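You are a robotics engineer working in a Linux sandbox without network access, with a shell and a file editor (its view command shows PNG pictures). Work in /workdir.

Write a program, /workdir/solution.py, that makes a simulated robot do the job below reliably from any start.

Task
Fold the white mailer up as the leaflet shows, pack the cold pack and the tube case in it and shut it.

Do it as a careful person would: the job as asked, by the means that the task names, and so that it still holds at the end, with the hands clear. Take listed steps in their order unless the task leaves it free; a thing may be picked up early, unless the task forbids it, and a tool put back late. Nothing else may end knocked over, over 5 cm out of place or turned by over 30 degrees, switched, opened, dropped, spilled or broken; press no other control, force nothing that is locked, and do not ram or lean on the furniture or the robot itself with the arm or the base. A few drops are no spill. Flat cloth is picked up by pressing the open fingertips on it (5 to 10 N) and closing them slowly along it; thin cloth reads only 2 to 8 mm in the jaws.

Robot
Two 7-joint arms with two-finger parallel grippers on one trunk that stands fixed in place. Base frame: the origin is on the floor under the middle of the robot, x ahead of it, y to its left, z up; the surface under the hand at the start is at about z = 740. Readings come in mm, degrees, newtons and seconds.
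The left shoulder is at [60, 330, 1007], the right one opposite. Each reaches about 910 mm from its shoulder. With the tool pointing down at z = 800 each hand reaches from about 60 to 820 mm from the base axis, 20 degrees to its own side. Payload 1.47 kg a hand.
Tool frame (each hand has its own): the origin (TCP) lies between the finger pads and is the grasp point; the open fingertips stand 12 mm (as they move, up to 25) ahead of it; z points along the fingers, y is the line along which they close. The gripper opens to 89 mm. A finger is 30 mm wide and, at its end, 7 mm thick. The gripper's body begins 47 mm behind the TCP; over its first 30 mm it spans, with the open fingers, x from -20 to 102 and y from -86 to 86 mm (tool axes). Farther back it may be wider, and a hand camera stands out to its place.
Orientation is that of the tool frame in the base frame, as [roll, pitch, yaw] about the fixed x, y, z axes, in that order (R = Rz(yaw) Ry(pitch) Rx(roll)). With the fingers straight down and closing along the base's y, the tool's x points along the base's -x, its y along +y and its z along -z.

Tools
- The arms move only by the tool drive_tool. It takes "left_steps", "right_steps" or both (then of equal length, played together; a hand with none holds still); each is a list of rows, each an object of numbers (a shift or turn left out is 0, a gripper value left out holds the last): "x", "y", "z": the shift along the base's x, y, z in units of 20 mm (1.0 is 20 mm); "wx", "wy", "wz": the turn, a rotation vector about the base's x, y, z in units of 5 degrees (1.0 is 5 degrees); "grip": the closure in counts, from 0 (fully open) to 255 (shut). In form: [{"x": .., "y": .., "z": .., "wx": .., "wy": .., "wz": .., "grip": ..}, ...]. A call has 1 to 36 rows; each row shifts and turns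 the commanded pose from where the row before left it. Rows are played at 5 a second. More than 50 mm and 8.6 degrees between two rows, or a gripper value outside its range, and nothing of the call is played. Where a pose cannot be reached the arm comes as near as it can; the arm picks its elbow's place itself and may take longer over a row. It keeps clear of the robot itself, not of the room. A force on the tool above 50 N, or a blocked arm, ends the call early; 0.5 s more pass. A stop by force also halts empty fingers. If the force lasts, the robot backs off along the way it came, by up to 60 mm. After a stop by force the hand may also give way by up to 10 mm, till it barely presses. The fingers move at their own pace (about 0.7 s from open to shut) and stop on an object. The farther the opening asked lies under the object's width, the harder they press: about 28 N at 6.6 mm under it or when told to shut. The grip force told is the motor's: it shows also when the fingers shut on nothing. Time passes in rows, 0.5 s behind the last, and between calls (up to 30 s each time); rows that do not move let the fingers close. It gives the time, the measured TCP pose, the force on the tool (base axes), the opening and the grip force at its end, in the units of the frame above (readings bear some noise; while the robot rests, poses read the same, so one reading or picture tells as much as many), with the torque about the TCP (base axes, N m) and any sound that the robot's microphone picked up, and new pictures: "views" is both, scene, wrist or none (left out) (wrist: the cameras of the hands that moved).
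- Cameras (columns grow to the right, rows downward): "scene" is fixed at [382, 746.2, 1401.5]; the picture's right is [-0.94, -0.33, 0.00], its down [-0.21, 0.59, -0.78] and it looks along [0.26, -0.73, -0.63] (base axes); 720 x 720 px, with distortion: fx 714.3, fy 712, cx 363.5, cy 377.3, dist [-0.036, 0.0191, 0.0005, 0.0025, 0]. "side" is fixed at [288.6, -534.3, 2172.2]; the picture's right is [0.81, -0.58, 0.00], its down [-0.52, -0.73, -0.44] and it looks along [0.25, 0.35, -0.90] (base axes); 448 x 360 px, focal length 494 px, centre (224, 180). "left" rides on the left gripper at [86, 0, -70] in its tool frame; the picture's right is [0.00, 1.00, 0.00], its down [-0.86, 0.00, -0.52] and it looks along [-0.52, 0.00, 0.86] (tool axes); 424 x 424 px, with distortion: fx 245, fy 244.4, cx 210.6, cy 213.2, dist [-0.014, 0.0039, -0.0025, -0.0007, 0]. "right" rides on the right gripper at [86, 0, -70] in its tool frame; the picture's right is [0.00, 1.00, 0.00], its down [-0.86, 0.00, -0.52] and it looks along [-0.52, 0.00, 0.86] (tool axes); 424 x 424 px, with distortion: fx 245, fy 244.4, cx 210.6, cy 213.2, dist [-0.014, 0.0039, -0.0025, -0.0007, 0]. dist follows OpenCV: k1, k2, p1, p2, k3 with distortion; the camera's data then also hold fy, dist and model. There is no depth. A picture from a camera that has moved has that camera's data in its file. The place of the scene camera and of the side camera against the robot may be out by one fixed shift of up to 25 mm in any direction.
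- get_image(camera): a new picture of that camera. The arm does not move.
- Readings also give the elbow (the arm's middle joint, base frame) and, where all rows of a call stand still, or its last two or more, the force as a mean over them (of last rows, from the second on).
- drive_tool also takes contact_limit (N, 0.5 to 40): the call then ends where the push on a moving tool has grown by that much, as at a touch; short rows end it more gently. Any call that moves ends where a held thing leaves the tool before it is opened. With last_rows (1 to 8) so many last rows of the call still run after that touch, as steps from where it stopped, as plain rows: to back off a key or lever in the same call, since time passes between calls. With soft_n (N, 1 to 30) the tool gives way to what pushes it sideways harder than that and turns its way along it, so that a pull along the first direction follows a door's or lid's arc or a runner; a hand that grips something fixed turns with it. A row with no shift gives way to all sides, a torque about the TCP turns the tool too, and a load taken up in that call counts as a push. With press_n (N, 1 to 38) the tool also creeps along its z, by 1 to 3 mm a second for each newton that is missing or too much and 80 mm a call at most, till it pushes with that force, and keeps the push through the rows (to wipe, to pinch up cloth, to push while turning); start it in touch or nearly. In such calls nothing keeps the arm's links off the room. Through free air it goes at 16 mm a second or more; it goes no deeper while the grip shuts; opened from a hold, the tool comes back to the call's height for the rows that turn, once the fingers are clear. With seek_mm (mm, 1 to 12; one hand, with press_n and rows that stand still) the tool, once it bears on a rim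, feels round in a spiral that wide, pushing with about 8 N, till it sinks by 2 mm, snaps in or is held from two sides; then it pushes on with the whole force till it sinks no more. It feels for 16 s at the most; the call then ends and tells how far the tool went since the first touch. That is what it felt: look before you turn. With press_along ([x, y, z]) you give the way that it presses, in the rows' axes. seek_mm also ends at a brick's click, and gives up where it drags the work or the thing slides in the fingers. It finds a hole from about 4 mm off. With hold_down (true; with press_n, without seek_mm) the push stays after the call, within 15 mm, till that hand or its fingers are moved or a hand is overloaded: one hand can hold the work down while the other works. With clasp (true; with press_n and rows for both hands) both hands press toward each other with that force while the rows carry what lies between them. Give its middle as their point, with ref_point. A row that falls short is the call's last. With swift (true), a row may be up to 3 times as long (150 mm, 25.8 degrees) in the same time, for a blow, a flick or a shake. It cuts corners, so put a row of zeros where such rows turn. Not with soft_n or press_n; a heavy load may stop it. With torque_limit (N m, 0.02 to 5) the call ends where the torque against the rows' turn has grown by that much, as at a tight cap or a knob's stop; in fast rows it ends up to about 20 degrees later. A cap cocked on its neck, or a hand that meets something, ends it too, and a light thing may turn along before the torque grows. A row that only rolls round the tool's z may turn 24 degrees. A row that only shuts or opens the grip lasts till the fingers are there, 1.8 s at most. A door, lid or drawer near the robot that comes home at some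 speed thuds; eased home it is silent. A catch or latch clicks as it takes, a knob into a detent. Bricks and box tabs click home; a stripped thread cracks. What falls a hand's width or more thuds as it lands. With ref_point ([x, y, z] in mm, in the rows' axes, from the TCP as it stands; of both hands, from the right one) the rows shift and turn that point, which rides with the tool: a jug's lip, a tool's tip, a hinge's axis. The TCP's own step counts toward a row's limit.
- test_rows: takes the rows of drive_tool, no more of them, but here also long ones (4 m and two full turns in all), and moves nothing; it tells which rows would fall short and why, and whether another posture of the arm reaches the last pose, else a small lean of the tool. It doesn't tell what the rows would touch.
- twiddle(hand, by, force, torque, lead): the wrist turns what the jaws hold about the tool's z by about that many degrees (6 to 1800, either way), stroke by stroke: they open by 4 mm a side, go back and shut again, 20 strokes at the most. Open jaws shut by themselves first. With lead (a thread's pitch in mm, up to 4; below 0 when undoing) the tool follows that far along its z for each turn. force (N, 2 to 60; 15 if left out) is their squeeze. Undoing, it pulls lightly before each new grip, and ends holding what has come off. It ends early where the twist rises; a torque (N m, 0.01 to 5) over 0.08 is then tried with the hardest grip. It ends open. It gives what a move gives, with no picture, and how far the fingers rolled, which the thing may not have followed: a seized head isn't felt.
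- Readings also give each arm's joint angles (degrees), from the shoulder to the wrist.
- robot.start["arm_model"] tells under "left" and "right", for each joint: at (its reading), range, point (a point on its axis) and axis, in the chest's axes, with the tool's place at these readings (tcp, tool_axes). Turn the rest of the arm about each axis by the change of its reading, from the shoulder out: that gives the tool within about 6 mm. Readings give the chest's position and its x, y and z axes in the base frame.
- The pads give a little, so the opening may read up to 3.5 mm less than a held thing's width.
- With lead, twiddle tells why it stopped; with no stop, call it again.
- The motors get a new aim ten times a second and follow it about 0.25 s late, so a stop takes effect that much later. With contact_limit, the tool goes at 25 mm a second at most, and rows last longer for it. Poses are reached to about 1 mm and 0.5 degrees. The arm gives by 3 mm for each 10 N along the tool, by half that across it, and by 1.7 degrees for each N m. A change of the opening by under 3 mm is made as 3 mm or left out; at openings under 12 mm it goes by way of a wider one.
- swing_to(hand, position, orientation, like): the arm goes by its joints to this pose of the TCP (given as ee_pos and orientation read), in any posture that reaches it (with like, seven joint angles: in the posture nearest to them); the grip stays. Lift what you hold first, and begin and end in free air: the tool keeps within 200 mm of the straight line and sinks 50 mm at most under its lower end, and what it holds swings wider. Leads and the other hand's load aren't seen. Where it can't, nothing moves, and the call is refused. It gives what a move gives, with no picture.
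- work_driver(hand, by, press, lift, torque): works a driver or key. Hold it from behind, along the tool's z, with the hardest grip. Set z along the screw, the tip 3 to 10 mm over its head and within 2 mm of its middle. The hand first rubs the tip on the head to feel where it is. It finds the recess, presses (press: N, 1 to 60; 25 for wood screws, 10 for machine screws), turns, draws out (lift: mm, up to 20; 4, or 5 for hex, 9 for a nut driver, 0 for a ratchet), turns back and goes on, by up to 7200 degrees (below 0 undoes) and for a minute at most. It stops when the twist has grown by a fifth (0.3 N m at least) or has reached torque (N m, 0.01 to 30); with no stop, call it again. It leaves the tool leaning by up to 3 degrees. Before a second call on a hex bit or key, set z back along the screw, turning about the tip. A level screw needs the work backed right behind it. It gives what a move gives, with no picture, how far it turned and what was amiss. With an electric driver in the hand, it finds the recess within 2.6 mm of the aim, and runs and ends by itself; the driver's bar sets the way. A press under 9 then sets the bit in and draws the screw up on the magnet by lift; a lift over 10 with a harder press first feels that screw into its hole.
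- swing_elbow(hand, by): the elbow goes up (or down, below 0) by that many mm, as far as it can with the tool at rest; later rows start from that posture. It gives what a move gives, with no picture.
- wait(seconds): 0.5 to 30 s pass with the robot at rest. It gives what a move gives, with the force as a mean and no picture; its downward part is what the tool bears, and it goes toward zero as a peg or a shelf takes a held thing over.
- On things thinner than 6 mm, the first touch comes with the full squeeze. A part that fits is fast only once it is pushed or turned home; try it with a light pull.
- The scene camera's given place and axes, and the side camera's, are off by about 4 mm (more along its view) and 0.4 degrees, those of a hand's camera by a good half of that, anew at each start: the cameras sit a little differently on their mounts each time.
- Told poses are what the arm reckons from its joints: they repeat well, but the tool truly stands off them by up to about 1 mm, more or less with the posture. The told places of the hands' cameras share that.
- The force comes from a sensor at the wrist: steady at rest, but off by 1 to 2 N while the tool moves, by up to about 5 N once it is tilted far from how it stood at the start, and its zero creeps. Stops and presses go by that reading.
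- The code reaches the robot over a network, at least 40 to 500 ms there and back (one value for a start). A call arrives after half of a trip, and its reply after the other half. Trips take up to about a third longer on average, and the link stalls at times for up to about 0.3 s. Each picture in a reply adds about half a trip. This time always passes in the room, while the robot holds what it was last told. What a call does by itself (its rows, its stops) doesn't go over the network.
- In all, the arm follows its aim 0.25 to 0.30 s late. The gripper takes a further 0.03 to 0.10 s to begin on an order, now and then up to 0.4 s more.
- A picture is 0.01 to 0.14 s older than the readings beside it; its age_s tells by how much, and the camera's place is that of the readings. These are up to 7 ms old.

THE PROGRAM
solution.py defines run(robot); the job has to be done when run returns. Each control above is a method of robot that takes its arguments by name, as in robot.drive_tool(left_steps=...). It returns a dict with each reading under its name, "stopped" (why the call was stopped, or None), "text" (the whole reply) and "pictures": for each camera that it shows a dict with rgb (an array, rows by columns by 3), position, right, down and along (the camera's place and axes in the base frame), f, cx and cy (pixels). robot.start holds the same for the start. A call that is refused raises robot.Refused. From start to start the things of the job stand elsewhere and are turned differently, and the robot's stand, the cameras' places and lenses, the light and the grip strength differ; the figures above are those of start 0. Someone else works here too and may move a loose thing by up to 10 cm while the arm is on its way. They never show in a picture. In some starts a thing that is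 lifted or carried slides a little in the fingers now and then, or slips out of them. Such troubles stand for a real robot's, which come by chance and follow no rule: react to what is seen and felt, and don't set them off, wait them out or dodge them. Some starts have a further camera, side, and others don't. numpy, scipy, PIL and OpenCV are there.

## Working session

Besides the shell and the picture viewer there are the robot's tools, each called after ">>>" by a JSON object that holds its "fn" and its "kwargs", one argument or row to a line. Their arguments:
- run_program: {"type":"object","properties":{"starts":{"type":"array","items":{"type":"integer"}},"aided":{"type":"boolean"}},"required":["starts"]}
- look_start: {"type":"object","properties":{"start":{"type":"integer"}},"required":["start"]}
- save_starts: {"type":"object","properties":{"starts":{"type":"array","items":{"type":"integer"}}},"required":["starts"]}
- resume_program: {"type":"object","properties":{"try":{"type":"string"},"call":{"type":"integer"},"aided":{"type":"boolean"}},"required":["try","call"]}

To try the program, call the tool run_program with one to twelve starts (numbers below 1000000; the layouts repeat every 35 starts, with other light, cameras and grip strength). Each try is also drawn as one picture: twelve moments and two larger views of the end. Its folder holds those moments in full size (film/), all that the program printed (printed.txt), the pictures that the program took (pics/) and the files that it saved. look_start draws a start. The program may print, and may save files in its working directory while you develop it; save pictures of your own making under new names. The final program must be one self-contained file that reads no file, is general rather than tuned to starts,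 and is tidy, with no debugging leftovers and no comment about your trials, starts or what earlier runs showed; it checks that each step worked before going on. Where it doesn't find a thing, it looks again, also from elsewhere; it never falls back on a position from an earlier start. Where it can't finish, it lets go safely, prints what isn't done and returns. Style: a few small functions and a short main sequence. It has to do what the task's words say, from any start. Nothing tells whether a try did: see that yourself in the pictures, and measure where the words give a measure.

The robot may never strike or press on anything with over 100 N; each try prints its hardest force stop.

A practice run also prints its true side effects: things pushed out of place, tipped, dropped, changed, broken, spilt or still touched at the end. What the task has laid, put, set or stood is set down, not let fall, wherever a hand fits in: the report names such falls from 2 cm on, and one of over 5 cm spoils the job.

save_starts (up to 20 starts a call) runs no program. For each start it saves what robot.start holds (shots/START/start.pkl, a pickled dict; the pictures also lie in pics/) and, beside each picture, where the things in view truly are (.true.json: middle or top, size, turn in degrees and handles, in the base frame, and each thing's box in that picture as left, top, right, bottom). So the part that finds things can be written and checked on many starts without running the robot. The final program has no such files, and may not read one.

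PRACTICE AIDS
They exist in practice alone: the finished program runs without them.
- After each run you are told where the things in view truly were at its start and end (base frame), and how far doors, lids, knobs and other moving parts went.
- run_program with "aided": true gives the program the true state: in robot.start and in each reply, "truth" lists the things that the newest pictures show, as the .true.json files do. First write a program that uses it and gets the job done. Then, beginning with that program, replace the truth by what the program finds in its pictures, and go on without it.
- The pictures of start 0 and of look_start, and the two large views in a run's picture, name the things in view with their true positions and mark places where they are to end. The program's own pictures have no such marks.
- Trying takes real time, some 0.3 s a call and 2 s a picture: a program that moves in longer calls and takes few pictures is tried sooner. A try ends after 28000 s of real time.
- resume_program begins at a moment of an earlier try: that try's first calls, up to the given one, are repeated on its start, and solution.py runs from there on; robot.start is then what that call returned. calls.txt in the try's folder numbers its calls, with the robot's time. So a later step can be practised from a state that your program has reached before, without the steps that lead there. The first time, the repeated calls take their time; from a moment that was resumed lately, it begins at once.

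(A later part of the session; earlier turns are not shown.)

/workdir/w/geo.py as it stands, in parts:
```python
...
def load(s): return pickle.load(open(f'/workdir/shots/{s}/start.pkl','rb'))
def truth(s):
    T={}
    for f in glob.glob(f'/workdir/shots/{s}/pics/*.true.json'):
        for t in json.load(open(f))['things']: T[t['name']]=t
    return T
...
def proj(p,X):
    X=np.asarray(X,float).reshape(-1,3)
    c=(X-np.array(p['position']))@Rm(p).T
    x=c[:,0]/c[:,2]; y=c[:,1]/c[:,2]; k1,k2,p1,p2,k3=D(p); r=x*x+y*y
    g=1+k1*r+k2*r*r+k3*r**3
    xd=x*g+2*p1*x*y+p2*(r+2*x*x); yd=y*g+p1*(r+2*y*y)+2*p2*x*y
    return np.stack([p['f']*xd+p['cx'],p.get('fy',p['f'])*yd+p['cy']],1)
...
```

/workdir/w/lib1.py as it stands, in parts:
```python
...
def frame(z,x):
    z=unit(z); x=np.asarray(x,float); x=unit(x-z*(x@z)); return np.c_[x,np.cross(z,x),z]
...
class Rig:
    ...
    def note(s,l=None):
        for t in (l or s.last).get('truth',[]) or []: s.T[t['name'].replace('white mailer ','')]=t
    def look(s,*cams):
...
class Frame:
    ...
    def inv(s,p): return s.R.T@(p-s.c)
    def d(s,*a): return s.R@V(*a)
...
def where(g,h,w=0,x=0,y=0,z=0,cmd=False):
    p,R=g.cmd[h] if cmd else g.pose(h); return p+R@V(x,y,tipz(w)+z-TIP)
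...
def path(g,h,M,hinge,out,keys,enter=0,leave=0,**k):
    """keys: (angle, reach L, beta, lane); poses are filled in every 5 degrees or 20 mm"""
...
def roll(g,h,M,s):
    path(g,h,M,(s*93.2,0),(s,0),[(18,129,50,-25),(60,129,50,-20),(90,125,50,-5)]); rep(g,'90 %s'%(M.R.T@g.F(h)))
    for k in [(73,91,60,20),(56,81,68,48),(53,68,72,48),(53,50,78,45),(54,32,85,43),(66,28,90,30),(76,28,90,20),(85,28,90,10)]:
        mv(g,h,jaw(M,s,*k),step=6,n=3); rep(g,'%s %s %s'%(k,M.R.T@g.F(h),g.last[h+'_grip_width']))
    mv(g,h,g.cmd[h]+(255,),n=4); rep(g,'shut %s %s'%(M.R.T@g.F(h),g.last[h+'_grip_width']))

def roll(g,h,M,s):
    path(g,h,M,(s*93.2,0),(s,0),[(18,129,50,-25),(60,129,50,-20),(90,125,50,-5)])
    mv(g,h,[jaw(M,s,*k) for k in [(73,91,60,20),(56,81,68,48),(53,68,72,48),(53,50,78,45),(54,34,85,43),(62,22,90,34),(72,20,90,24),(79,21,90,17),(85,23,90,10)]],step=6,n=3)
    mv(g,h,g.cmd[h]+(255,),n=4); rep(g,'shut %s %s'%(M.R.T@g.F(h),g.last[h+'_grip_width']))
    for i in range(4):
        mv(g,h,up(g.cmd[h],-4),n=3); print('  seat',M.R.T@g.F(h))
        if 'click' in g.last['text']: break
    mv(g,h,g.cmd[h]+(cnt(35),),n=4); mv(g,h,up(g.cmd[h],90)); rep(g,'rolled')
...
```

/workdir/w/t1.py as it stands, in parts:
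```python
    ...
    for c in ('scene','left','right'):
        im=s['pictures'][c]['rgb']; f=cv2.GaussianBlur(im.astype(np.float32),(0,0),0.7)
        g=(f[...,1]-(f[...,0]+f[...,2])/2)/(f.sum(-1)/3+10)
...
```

View /workdir/w/m.png

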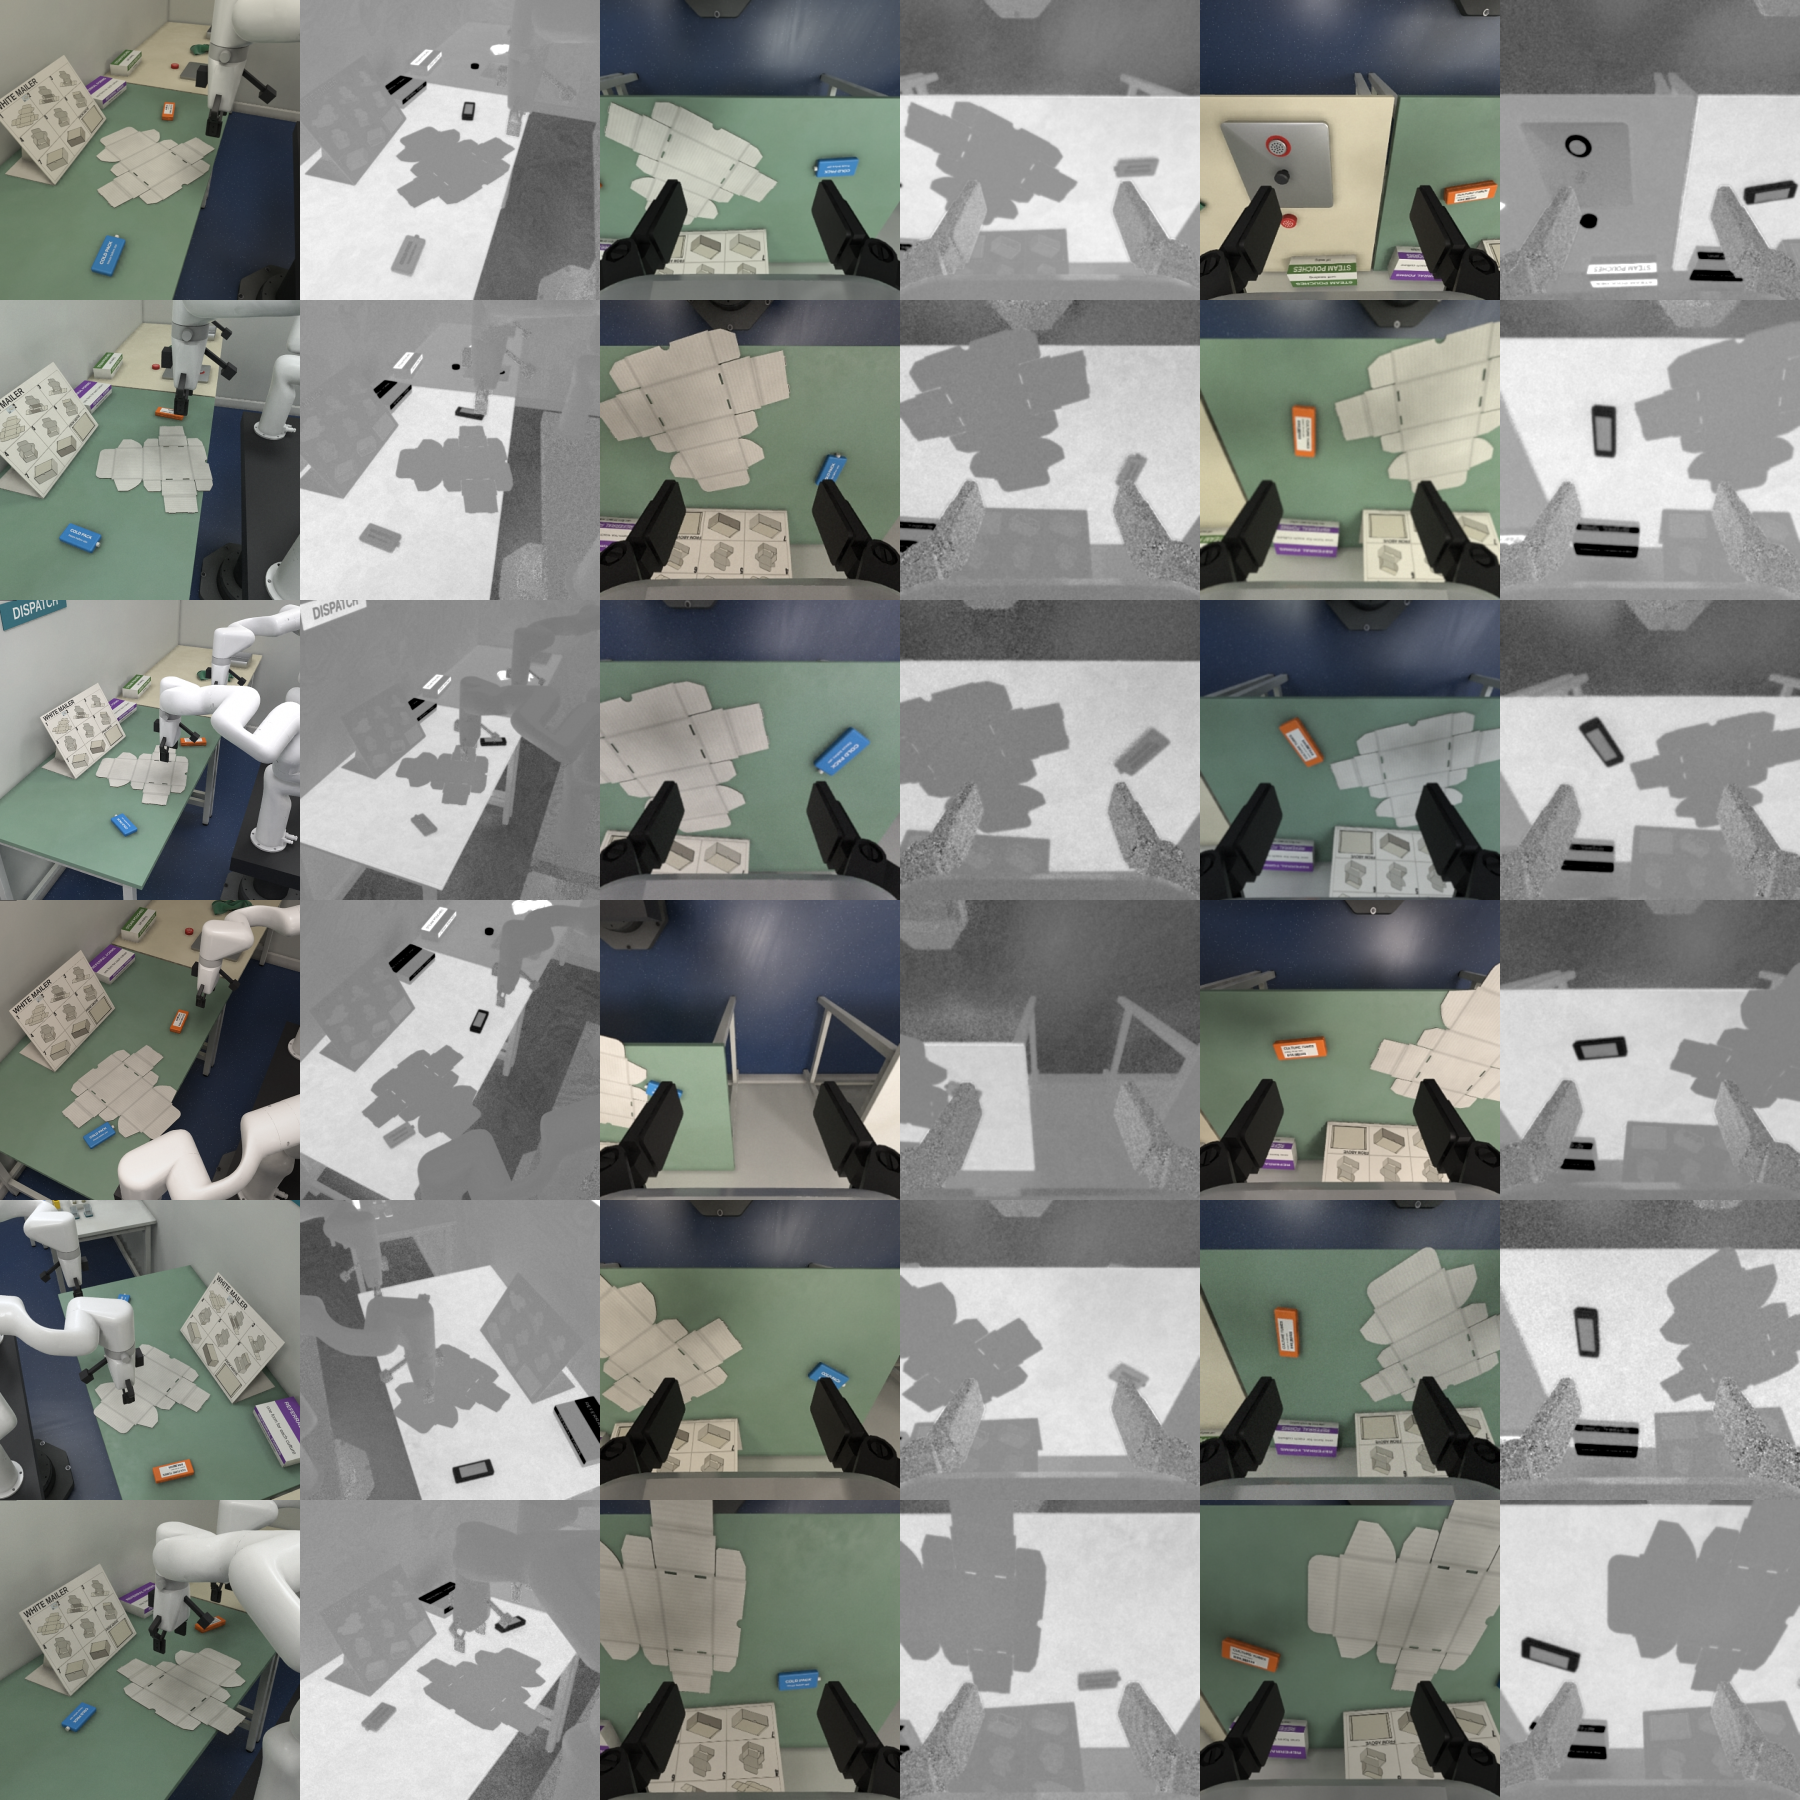

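```bash
cd /workdir; cat > w/vis.py <<'EOF'
"""Folds the flat mailer, packs the cold pack and the tube case and shuts the lid.

Mailer axes: u along the long walls, v from the front wall to the lid, z up from the table.
Lengths are in mm, angles in degrees, forces in N.
"""
import re

import cv2
import numpy as np
from scipy.ndimage import distance_transform_edt, map_coordinates
from scipy.spatial.transform import Rotation

TABLE = 740.0
CARD = 3.0


# ---------------------------------------------------------------- geometry

def vec(*a):
    return np.array(a, float)


X, Y, Z = np.eye(3)


def sin(a):
    return np.sin(np.radians(a))


def cos(a):
    return np.cos(np.radians(a))


def wrap(a):
    return (a + 180) % 360 - 180


def turn(axis, angle):
    x, y, z = axis
    k = vec((0, -z, y), (z, 0, -x), (-y, x, 0))
    return np.eye(3) + sin(angle) * k + (1 - cos(angle)) * k @ k


def from_rotvec(w):
    return Rotation.from_rotvec(np.radians(w)).as_matrix()


def to_rotvec(R):
    return np.degrees(Rotation.from_matrix(R).as_rotvec())


class Frame:
    """A place and heading on the table."""

    def __init__(self, x, y, yaw):
        self.x, self.y, self.yaw = x, y, yaw
        self.origin, self.R = vec(x, y, TABLE), turn(Z, yaw)

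    def __call__(self, u, v, z):
        return self.origin + self.R @ vec(u, v, z)

    def along(self, u, v, z=0):
        return self.R @ vec(u, v, z)

    def local(self, p):
        return (p - self.origin) @ self.R


def blank_panels():
    """name -> (parent, point on its crease, outward direction, outline), as the blank lies flat."""
    def strip(half, a, b):
        return [(-half, a), (half, a), (half, b), (-half, b)]

    def mirrored(points, su, sv=1):
        return [(su * u, sv * v) for u, v in points]

    tuck = [(77, 221.5), (77, 260), (74.5, 269), (68, 275.5), (59, 278)]
    ear = [(90, 56.5), (138, 56.5), (138, 98), (115, 114), (90, 114)]
    wing = [(82, 119), (100, 124), (120, 140), (135, 162), (135, 197), (110, 212), (82, 215)]
    panels = {
        'floor': (None, None, None, strip(93, -54, 54)),
        'front': ('floor', (0, -54), (0, -1), strip(90, -54, -116.5)),
        'back': ('floor', (0, 54), (0, 1), strip(90, 54, 116.8)),
        'lid': ('back', (0, 116.8), (0, 1), strip(82, 116.8, 221.5)),
        'flap': ('lid', (0, 221.5), (0, 1), tuck + mirrored(tuck, -1)),
    }
    for s in (1, -1):
        panels['front ear', s] = 'front', (90 * s, 0), (s, 0), mirrored(ear, s, -1)
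        panels['back ear', s] = 'back', (90 * s, 0), (s, 0), mirrored(ear, s)
        panels['wing', s] = 'lid', (82 * s, 0), (s, 0), mirrored(wing, s)
        parent = 'floor'
        for name, half, a, b in (('outer', 55, 93.2, 156.4), ('top', 55, 156.4, 163.1), ('inner', 48, 163.1, 222)):
            panels[name, s] = parent, (a * s, 0), (s, 0), [(s * u, v) for v, u in strip(half, a, b)]
            parent = name, s
    return panels


PANELS = blank_panels()


def slabs(frame, folds):
    """The corners of both faces of every panel, in the base frame."""
    poses, corners = {}, []
    for name, (parent, crease, out, outline) in PANELS.items():
        R, t = poses.get(parent, (frame.R, frame(0, 0, CARD / 2)))
        if folds.get(name):
            Q, p = turn((out[1], -out[0], 0), folds[name]), vec(*crease, 0)
            R, t = R @ Q, t + R @ (p - Q @ p)
        poses[name] = R, t
        middle = np.array(outline) @ R[:, :2].T + t
        corners.append(np.r_[middle - R[:, 2] * CARD / 2, middle + R[:, 2] * CARD / 2])
    return corners


# ---------------------------------------------------------------- vision

class Picture:
    """A camera picture with its geometry and with how much each pixel looks like the green table."""

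    def __init__(self, camera, data):
        self.camera = camera
        self.position = np.array(data['position'], float)
        self.axes = np.array([data['right'], data['down'], data['along']], float)
        self.focal, self.centre = vec(data['f'], data.get('fy', data['f'])), vec(data['cx'], data['cy'])
        self.dist = np.array(data.get('dist', np.zeros(5)), float)
        self.rgb = cv2.GaussianBlur(np.asarray(data['rgb'], np.float32), (0, 0), 0.7)
        r, g, b = self.rgb.transpose(2, 0, 1)
        self.light = (r + g + b) / 3
        tint = (g - (r + b) / 2) / (self.light + 10)
        table = tint[(tint > 0.11) & (self.light > 40)]
        self.green = np.clip(1 + (tint - (np.median(table) if table.size else 0.19)) / 0.17, 0, 1)

    def project(self, points, error=np.zeros(6)):
        """Pixels of points, for a camera that is off its told pose by error (shift and turn, own axes)."""
        p = ((points - self.position) @ self.axes.T - error[:3]) @ from_rotvec(error[3:])
        depth = np.maximum(p[..., 2], 15)
        x, y = p[..., 0] / depth, p[..., 1] / depth
        k1, k2, p1, p2, k3 = self.dist
        r = np.minimum(x * x + y * y, 2)
        bulge = 1 + r * (k1 + r * (k2 + r * k3))
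        fade = r / np.maximum(x * x + y * y, 1e-9)
        shear = np.stack([2 * p1 * x * y + p2 * (3 * x * x + y * y), 2 * p2 * x * y + p1 * (x * x + 3 * y * y)], -1)
        return (np.stack([x, y], -1) * bulge[..., None] + shear * fade[..., None]) * self.focal + self.centre

    def sample(self, image, pixels, outside=0.0):
        return map_coordinates(image, [pixels[..., 1], pixels[..., 0]], order=1, cval=outside)

    def cover(self, solids, error):
        """The mask of a list of convex solids, and each one's outline as indices of its corners."""
        mask, hulls = np.zeros(self.green.shape, np.uint8), []
        for corners in solids:
            pixels = np.clip(self.project(corners, error), -4000, 4000).astype(np.float32)
            hulls.append(cv2.convexHull(pixels, returnPoints=False)[:, 0])
            cv2.fillConvexPoly(mask, np.round(pixels[hulls[-1]] * 16).astype(np.int32), 1, shift=4)
        return mask, hulls

    def match_outline(self, solids, error, reach):
        """Points on the solids' silhouette, each with its normal and with the table's border found near it."""
        mask, hulls = self.cover(solids, error)
        corners = np.concatenate(solids)
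        pixels = self.project(corners, error)
        starts = np.cumsum([0] + [len(s) for s in solids])
        i = np.concatenate([h + s for h, s in zip(hulls, starts)])
        j = np.concatenate([np.roll(h, -1) + s for h, s in zip(hulls, starts)])
        counts = np.minimum(np.linalg.norm(pixels[j] - pixels[i], axis=1) // 4, 200).astype(int)
        t = np.concatenate([(np.arange(n) + 0.5) / max(n, 1) for n in counts])[:, None]
        i, j = np.repeat(i, counts), np.repeat(j, counts)
        at, side = self.project(corners[i] * (1 - t) + corners[j] * t, error), pixels[j] - pixels[i]
        normal = side[:, ::-1] * (1, -1) / np.linalg.norm(side, axis=1, keepdims=True)
        free = sum(self.sample(mask.astype(np.float32), at + d * normal, 1) for d in (2, 4, 6)) < 0.2
        i, j, t, at, normal = (a[free] for a in (i, j, t, at, normal))
        offsets = np.arange(-reach - 4, reach + 5)
        pixels = at[:, None] + offsets[:, None] * normal[:, None]
        windows = np.lib.stride_tricks.sliding_window_view(self.sample(self.green, pixels, np.nan), 9, axis=1)
        step = np.nan_to_num(windows[..., 5:].mean(-1) - windows[..., :4].mean(-1))
        best = np.argmax(step - 0.3 * np.abs(offsets[4:-4]) / (reach + 1), axis=1)
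        window = np.nan_to_num(windows[np.arange(len(best)), best])
        low, high = window[:, :2].mean(1), window[:, -2:].mean(1)
        good = (high - low > 0.5) & (high > 0.7)
        share = np.clip((window[:, 2:7] - low[:, None]) / np.maximum(high - low, 0.1)[:, None], 0, 1)
        found = at + normal * (offsets[4:-4][best] + 2.5 - share.sum(1))[:, None]
        return i[good], j[good], t[good], normal[good], found[good], free.sum()


def fit(model, guess, spread, pictures, reaches=(14, 8, 4, 3)):
    """Adjusts guess till the silhouettes of model(guess) = (solids, camera errors) lie on the table's borders.

    Returns the values, their uncertainties and the number of outline points that agree with them.
    """
    guess, spread = np.array(guess, float), np.array(spread, float)
    values = guess.copy()
    for reach in reaches:
        solids, errors = model(values)
        matches = [p.match_outline(solids, errors[p.camera], reach) for p in pictures]

        def misses(values):
            solids, errors = model(values)
            corners = np.concatenate(solids)
            return np.concatenate([
                ((p.project(corners[i] * (1 - t) + corners[j] * t, errors[p.camera]) - found) * normal).sum(1)
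                for p, (i, j, t, normal, found, _) in zip(pictures, matches)])

        miss = misses(values)
        J = np.stack([(misses(values + d) - miss) / 0.05 for d in np.eye(len(values)) * 0.05], 1)
        step = np.zeros(len(values))
        for scale in (reach, reach / 2, reach / 3, reach / 4):
            weight = 0.25 / (1 + ((miss + J @ step) / scale) ** 2) ** 2
            H = J.T @ (J * weight[:, None]) + np.diag(spread ** -2)
            step = np.linalg.solve(H, (guess - values) / spread ** 2 - J.T @ (weight * miss))
        values = values + step
    fit.debug = matches, miss + J @ step
    return values, np.sqrt(np.diag(np.linalg.inv(H))), int((np.abs(miss + J @ step) < 1.5).sum())
EOF
cat > w/t2.py <<'EOF'
import sys,time; sys.path.insert(0,'w')
import geo
from vis import *
from PIL import Image
np.set_printoptions(precision=1,suppress=True,linewidth=200)
acc=0;cnt=0
us=np.arange(-240,240,0.4); vs=np.arange(290,-130,-0.4)
U,Vv=np.meshgrid(us,vs)
for i in range(35):
    s=geo.load(i); m=geo.truth(i)['white mailer']
    out=[]
    for c in ('left','right','scene'):
        p=Picture(c,s['pictures'][c]); t0=time.time()
        model=lambda v:(slabs(Frame(*v),{}),{c:np.zeros(6)})
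        v,sd,n=fit(model,[*m['centre'][:2],m['yaw']],[30,30,10],[p],(20,14,8,4,3))
        out.append('%s %s n%d rms%.2f'%(c[0],v-[*m['centre'][:2],m['yaw']],n,np.median(np.abs(fit.debug[1])) if n else 0) if n>60 else '-')
        if n>150 and c!='scene':
            F=Frame(*v); P=F.origin+np.stack([U,Vv,U*0+1.5],-1)@F.R.T
            g=p.sample(p.green,p.project(P),np.nan); l=p.sample(p.light,p.project(P),np.nan); ok=np.isfinite(g)&(l>45)
            acc=acc+np.where(ok,g,0); cnt=cnt+ok
    print(i,' | '.join(out),'%.2f'%(time.time()-t0))
im=np.repeat((acc/np.maximum(cnt,1)*255).astype(np.uint8)[...,None],3,2).copy()
for n,(_,_,_,o) in PANELS.items():
    q=((np.array(o)-[-240,290])/[0.4,-0.4]).astype(np.float32); q=cv2.convexHull(q)
    cv2.polylines(im,[np.round(q*16).astype(np.int32)],True,(255,0,0),1,cv2.LINE_AA,4)
Image.fromarray(im).save('w/m.png'); np.save('w/avg.npy',acc/np.maximum(cnt,1))
EOF
python3 w/t2.py
```

```text
0 l [-2.4  1.3  0.3] n135 rms0.28 | - | s [-3.2 -2.   0.3] n185 rms0.35 0.02
1 l [ 0.5 -2.3  0.2] n117 rms0.31 | r [-4.4 -0.2  0.6] n112 rms0.73 | s [-11.9  24.1  -0.1] n180 rms0.49 0.02
2 l [ 0.8  2.2 -0.8] n80 rms0.28 | - | s [ -0.6 -17.4  -0.6] n127 rms0.31 0.02
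3 - | - | s [-19.1  18.7   0.3] n149 rms1.28 0.02
4 l [-2.7  1.5  0.5] n137 rms0.61 | r [-2.1 -4.2  0.9] n106 rms0.49 | s [-6.  -0.6  0.7] n149 rms0.47 0.02
5 l [-1.1 -5.1 -0.5] n122 rms0.82 | - | s [  3.3 -10.1  -0.3] n180 rms0.44 0.02
6 - | - | s [4.9 0.9 0.6] n146 rms0.55 0.02
7 l [-1.3 -0.3  0.1] n100 rms0.55 | r [-3.3 -1.7  0.2] n104 rms0.43 | s [ 1.5 15.9 -0.4] n122 rms0.29 0.02
8 l [2.7 3.7 0.1] n136 rms0.48 | r [-1.4 -0.6 -0.4] n127 rms1.01 | s [-15.   17.5  -0.5] n171 rms0.77 0.02
9 l [-3.9  2.1 -0.2] n97 rms0.29 | r [-5.6 -1.4 -0.2] n151 rms0.34 | s [-4.3 -1.6  0.3] n146 rms0.57 0.02
10 l [-3.8  1.1  0.2] n103 rms0.44 | r [2.9 1.2 0. ] n97 rms0.49 | s [ 6.2 10.3 -0. ] n142 rms0.68 0.02
11 l [-5.   0.5 -0. ] n80 rms0.47 | - | s [ 1.6  0.2 -0.4] n111 rms0.25 0.02
12 l [-4.  -1.1 -0.4] n132 rms0.36 | - | s [-2.4  6.7 -0.3] n209 rms0.49 0.02
13 - | r [-5.2 -1.8 -0.6] n76 rms0.25 | s [ 2.8  9.6 -0.4] n158 rms0.30 0.02
14 l [-0.1  2.6 -0. ] n115 rms0.47 | r [-0.3 -3.8 -0. ] n124 rms0.38 | s [-7.5  4.5 -0.5] n176 rms0.58 0.02
15 l [0.2 2.1 0.1] n127 rms0.44 | r [-1.7 -3.7 -0.2] n104 rms0.35 | s [-5.7  1.5 -0.3] n162 rms0.44 0.02
16 l [-3.3 -0.8  0.3] n97 rms0.50 | r [-0.9 -1.7  0.8] n100 rms0.33 | s [-13.5 -12.4   0.5] n122 rms1.04 0.02
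17 - | r [-1.8 -1.2 -0.5] n118 rms0.45 | s [-10.4  14.   -0.5] n182 rms0.46 0.02
18 l [-1.2  0.4  0.1] n131 rms0.61 | r [-0.4 -1.5  0.4] n159 rms0.35 | s [-6.  25.2  0.5] n133 rms1.22 0.02
19 l [-1.1 -1.4 -0.6] n125 rms0.65 | r [-1.   1.5  0.3] n112 rms0.63 | s [ 9.1  7.3 -0.4] n160 rms0.48 0.02
20 l [-4.   0.3 -0.6] n128 rms0.34 | r [-1.7  1.2 -0.5] n92 rms0.79 | s [19.7  0.9 -0.2] n154 rms0.60 0.02
21 l [-2.7 -1.6 -0.2] n105 rms0.39 | r [-7.2 -5.4 -0.5] n128 rms0.46 | s [-27.  -11.    0.1] n126 rms0.78 0.02
22 l [2.2 3.8 1.1] n96 rms0.77 | r [-2.2 -1.  -0.4] n113 rms0.43 | s [-9.1 -4.   0.3] n103 rms1.06 0.02
23 l [ 0.   2.8 -0. ] n68 rms0.23 | r [ 0.8 -0.2 -0.6] n82 rms0.38 | s [  2.9 -12.   -0.6] n110 rms0.32 0.02
24 - | r [-4.4 -1.4 -0. ] n96 rms0.48 | s [ 3.6  6.7 -0.1] n203 rms0.60 0.02
25 l [-1.6  1.   0. ] n115 rms0.53 | r [-2.4 -1.1  0.3] n131 rms0.40 | s [-11.1   8.6   0. ] n132 rms0.60 0.02
26 l [-1.7  1.5 -0.5] n86 rms0.60 | r [-2.8  1.6  0. ] n103 rms0.59 | s [ -4.  -19.7  -0.2] n143 rms0.64 0.02
27 l [-5.2  3.2 -0.1] n89 rms0.71 | r [ 0.1 -4.2 -0.6] n153 rms0.38 | s [-14.1   2.8  -0.3] n125 rms0.78 0.02
28 l [-3.3 -1.7 -0.4] n111 rms0.37 | r [-4.1 -2.7  0.3] n110 rms0.59 | s [ 9.   2.  -0.5] n102 rms0.28 0.02
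29 l [ 2.7 -0.1  0.5] n102 rms0.60 | - | s [-15.6  14.5   0.2] n152 rms0.37 0.02
30 - | - | s [-17.7  -7.1   1.1] n206 rms0.37 0.02
31 l [-4.3  0.   0.5] n116 rms0.98 | r [ 0.6 -3.9  0.4] n118 rms0.60 | s [ 0.5 -7.1  0.1] n156 rms0.42 0.02
32 l [ 0.2 -1.   0.2] n71 rms0.59 | - | s [-4.3 34.7  0.5] n99 rms0.99 0.02
33 l [-5.5  3.5 -0.6] n113 rms0.36 | - | s [ -4.7 -23.7   0. ] n192 rms0.31 0.02
34 l [1.  3.2 0.5] n82 rms0.80 | r [-2.4 -2.8  0.2] n99 rms0.74 | s [-11.3 -14.3   0.1] n134 rms0.80 0.02
```

View /workdir/w/m.png

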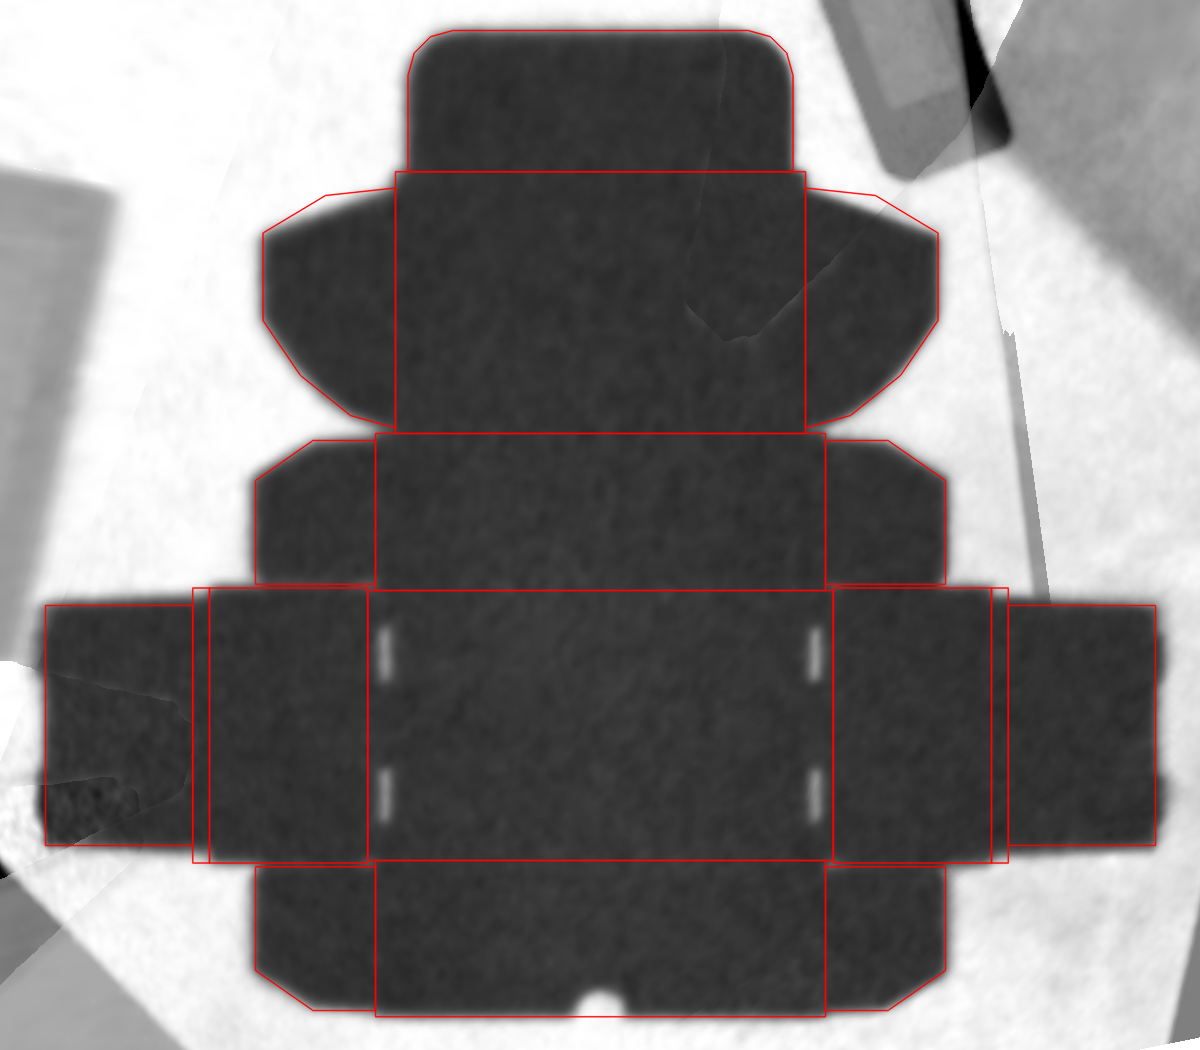

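```bash
cd /workdir; python3 - <<'EOF'
s=open('w/vis.py').read()
s=s.replace("wing = [(82, 119), (100, 124), (120, 140), (135, 162), (135, 197), (110, 212), (82, 215)]","wing = [(82, 119), (100, 124), (120, 140), (135, 162), (135, 197), (82, 215)]")
s=s.replace("""        parent = 'floor'
        for name, half, a, b in (('outer', 55, 93.2, 156.4), ('top', 55, 156.4, 163.1), ('inner', 48, 163.1, 222)):
            panels[name, s] = parent, (a * s, 0), (s, 0), [(s * u, v) for v, u in strip(half, a, b)]
            parent = name, s
""","""        parent = 'floor'
        for name, a, b, wide, narrow in (('outer', 93.2, 156.4, 55, 55), ('top', 156.4, 163.1, 51, 51),
                                         ('inner', 163.1, 222, 51, 48.5)):
            outline = [(a, wide), (b, narrow), (b, -narrow), (a, -wide)]
            panels[name, s] = parent, (a * s, 0), (s, 0), mirrored(outline, s)
            parent = name, s
""")
open('w/vis.py','w').write(s)
EOF
cat > w/t2.py <<'EOF'
import sys,time; sys.path.insert(0,'w')
import geo
from vis import *
from PIL import Image
np.set_printoptions(precision=1,suppress=True,linewidth=200)
acc=0;cnt=0
us=np.arange(-240,240,0.4); vs=np.arange(290,-130,-0.4)
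U,Vv=np.meshgrid(us,vs); E={}
names=[n for n,p in PANELS.items() for _ in range(2*len(p[3]))]; loc=[o for n,p in PANELS.items() for o in p[3]*2]
for i in range(35):
    s=geo.load(i); m=geo.truth(i)['white mailer']
    for c in ('left','right'):
        p=Picture(c,s['pictures'][c]); t0=time.time()
        model=lambda v:(slabs(Frame(*v[:3]),{}),{c:v[3:]})
        v,sd,n=fit(model,[*m['centre'][:2],m['yaw']]+[0]*6,[30,30,10,1.5,1.5,1.5,.2,.2,.2],[p],(20,14,8,4,3,3))
        if n>90:
            (mm,),miss=fit.debug
            for a,b,e in zip(mm[0],mm[1],miss):
                k=tuple(sorted([(abs(loc[a][0]),loc[a][1]),(abs(loc[b][0]),loc[b][1])]))
                E.setdefault(k,[]).append(-e*np.linalg.norm(p.position-Frame(*v[:3]).origin)/245)
            F=Frame(*v[:3]); P=F.origin+np.stack([U,Vv,U*0+1.5],-1)@F.R.T
            g=p.sample(p.green,p.project(P,v[3:]),np.nan); l=p.sample(p.light,p.project(P),np.nan); ok=np.isfinite(g)&(l>45)
            acc=acc+np.where(ok,g,0); cnt=cnt+ok
for k,e in sorted(E.items()):
    if len(e)>10: print(k,len(e),'%.1f'%np.median(e))
a=acc/np.maximum(cnt,1); a=(a+a[:,::-1])/2
im=np.repeat((np.abs(a-0.58)*2*255).clip(0,255).astype(np.uint8)[...,None],3,2).copy()
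for n,(_,_,_,o) in PANELS.items():
    q=((np.array(o)-[-240,290])/[0.4,-0.4]).astype(np.float32); q=cv2.convexHull(q)
    cv2.polylines(im,[np.round(q*16).astype(np.int32)],True,(255,0,0),1,cv2.LINE_AA,4)
Image.fromarray(im[:,550:]).resize((975,1575)).save('w/m.png')
EOF
python3 w/t2.py
```

```text
((59, 278), (59, 278)) 460 -0.2
((59, 278), (68, 275.5)) 53 -0.8
((68, 275.5), (74.5, 269)) 37 -1.0
((74.5, 269), (77, 260)) 30 -0.7
((77, 221.5), (77, 260)) 255 0.2
((82, 116.8), (82, 221.5)) 44 0.3
((82, 215), (135, 197)) 453 -0.5
((82, 221.5), (82, 221.5)) 19 0.8
((90, -116.5), (90, -116.5)) 917 -0.0
((90, -114), (115, -114)) 194 -0.2
((90, 114), (115, 114)) 79 -0.3
((93.2, -55), (156.4, -55)) 157 0.3
((93.2, 55), (156.4, 55)) 167 0.5
((100, 124), (120, 140)) 189 -0.4
((115, -114), (138, -98)) 222 -0.2
((115, 114), (138, 98)) 274 0.1
((120, 140), (135, 162)) 222 -0.5
((135, 162), (135, 197)) 256 0.3
((138, -98), (138, -56.5)) 402 0.6
((138, 56.5), (138, 98)) 422 0.9
((156.4, -55), (156.4, 55)) 21 0.4
((156.4, -51), (163.1, -51)) 35 0.3
((156.4, 51), (163.1, 51)) 35 0.3
((163.1, -51), (222, -48.5)) 540 -0.0
((163.1, 51), (222, 48.5)) 550 0.1
((222, -48.5), (222, 48.5)) 720 1.3
```

View /workdir/w/m.png

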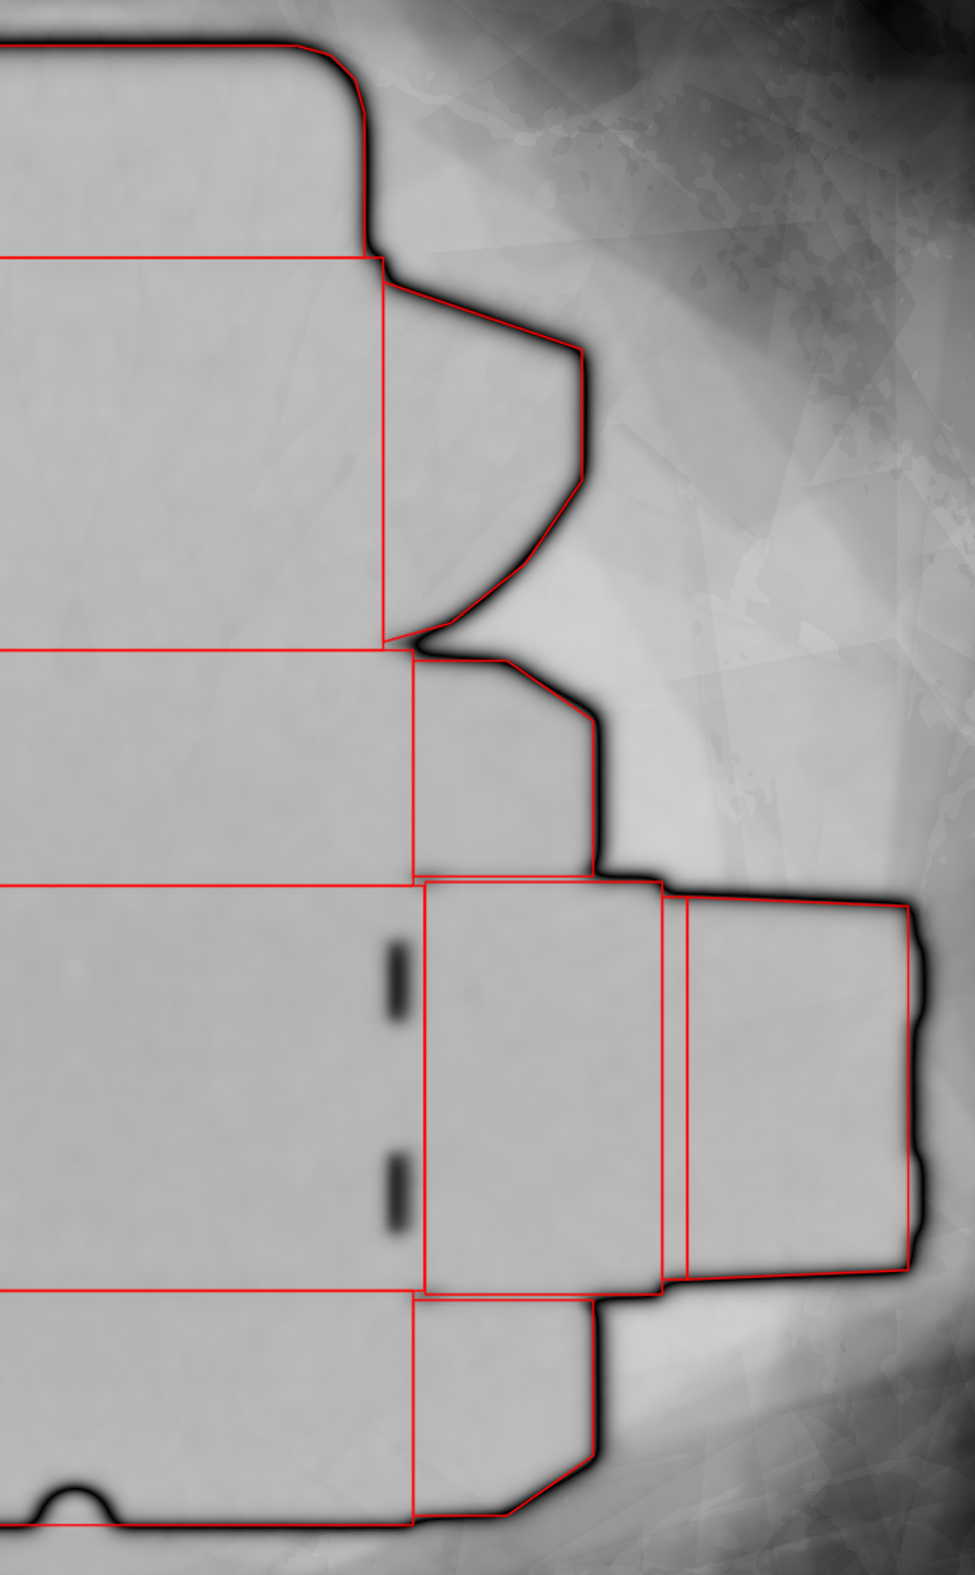

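```bash
cd /workdir; sed -i 's/(138, 56.5), (138, 98)/(138.7, 56.5), (138.7, 98)/; s/163.1, 222, 51, 48.5/163.1, 223.3, 51, 48.5/' w/vis.py; cat > w/t3.py <<'EOF'
import sys,time; sys.path.insert(0,'w')
import geo
from vis import *
from PIL import Image, ImageDraw
xs=np.arange(1150,150,-6.); ys=np.arange(850,-850,-6.)
G=np.stack(list(np.meshgrid(xs,ys,indexing='ij'))+[np.full((len(xs),len(ys)),740.)],-1)
tiles=[]
for i in range(35):
    s=geo.load(i); m=geo.truth(i)['white mailer']
    ps=[Picture(c,s['pictures'][c]) for c in s['pictures']]; E={}
    for p in ps:
        E[p.camera]=np.zeros(6)
        if p.camera in('scene','side'):
            model=lambda v:(slabs(Frame(*m['centre'][:2],m['yaw']),{}),{p.camera:v})
            E[p.camera]=fit(model,[0]*6,[15]*3+[.3]*3,[p],(24,20,14,8,4,3))[0]
    gs=np.array([p.sample(p.green,p.project(G,E[p.camera]),-1) for p in ps])
    sc=[p for p in ps if p.camera=='scene'][0]
    rgb=np.stack([sc.sample(sc.rgb[...,k],sc.project(G,E['scene'])) for k in range(3)],-1)
    gr=gs.max(0)>0.7; rgb[gr]=(40,110,60)
    rows=gr[:,(ys<500)&(ys>-400)].mean(1); edge=xs[np.where(rows>0.3)[0].max()]
    cols=gr[(xs>edge+20)&(xs<edge+200)].mean(0); yl,yr=ys[cols>0.5].max(),ys[cols>0.5].min()
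    print(i,'edge',edge,'y',yl,yr,'blank-edge',m['centre'][0]-edge,end=' | ')
    im=Image.fromarray(rgb.astype(np.uint8)); d=ImageDraw.Draw(im); d.text((2,2),str(i),fill=(255,255,0))
    for y in(-400,0,400): d.line([((850-y)/6,0),((850-y)/6,200)],fill=(255,0,0))
    tiles.append(np.array(im))
Image.fromarray(np.vstack([np.hstack(tiles[r*5:r*5+5]) for r in range(7)])).save('w/m.png')
EOF
python3 w/t3.py
```

```text
0 edge 442.0 y 526.0 -572.0 blank-edge 169.0 | 1 edge 394.0 y 622.0 -560.0 blank-edge 185.0 | 2 edge 394.0 y 526.0 -668.0 blank-edge 154.0 | 3 edge 394.0 y 634.0 -566.0 blank-edge 137.0 | 4 edge 298.0 y 622.0 -560.0 blank-edge 108.0 | 5 edge 394.0 y 550.0 -566.0 blank-edge 256.0 | 6 edge 490.0 y 586.0 -614.0 blank-edge 194.0 | 7 edge 388.0 y 694.0 -506.0 blank-edge 174.0 | 8 edge 298.0 y 490.0 -566.0 blank-edge 285.0 | 9 edge 298.0 y 676.0 -512.0 blank-edge 249.0 | 10 edge 394.0 y 622.0 -548.0 blank-edge 201.0 | 11 edge 442.0 y 622.0 -566.0 blank-edge 167.0 | 12 edge 394.0 y 676.0 -518.0 blank-edge 285.0 | 13 edge 442.0 y 586.0 -602.0 blank-edge 230.0 | 14 edge 346.0 y 658.0 -470.0 blank-edge 198.0 | 15 edge 394.0 y 676.0 -512.0 blank-edge 157.0 | 16 edge 442.0 y 628.0 -554.0 blank-edge 154.0 | 17 edge 442.0 y 628.0 -560.0 blank-edge 147.0 | 18 edge 292.0 y 520.0 -608.0 blank-edge 214.0 | 19 edge 298.0 y 580.0 -560.0 blank-edge 206.0 | 20 edge 346.0 y 496.0 -608.0 blank-edge 209.0 | 21 edge 394.0 y 526.0 -668.0 blank-edge 265.0 | 22 edge 298.0 y 682.0 -458.0 blank-edge 225.0 | 23 edge 394.0 y 526.0 -656.0 blank-edge 135.0 | 24 edge 448.0 y 730.0 -464.0 blank-edge 188.0 | 25 edge 346.0 y 478.0 -608.0 blank-edge 143.0 | 26 edge 346.0 y 676.0 -452.0 blank-edge 131.0 | 27 edge 292.0 y 496.0 -536.0 blank-edge 183.0 | 28 edge 292.0 y 586.0 -512.0 blank-edge 138.0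 | 29 edge 394.0 y 694.0 -464.0 blank-edge 181.0 | 30 edge 394.0 y 682.0 -512.0 blank-edge 175.0 | 31 edge 346.0 y 574.0 -608.0 blank-edge 145.0 | 32 edge 448.0 y 574.0 -620.0 blank-edge 189.0 | 33 edge 340.0 y 580.0 -614.0 blank-edge 172.0 | 34 edge 346.0 y 628.0 -530.0 blank-edge 252.0 | 
```

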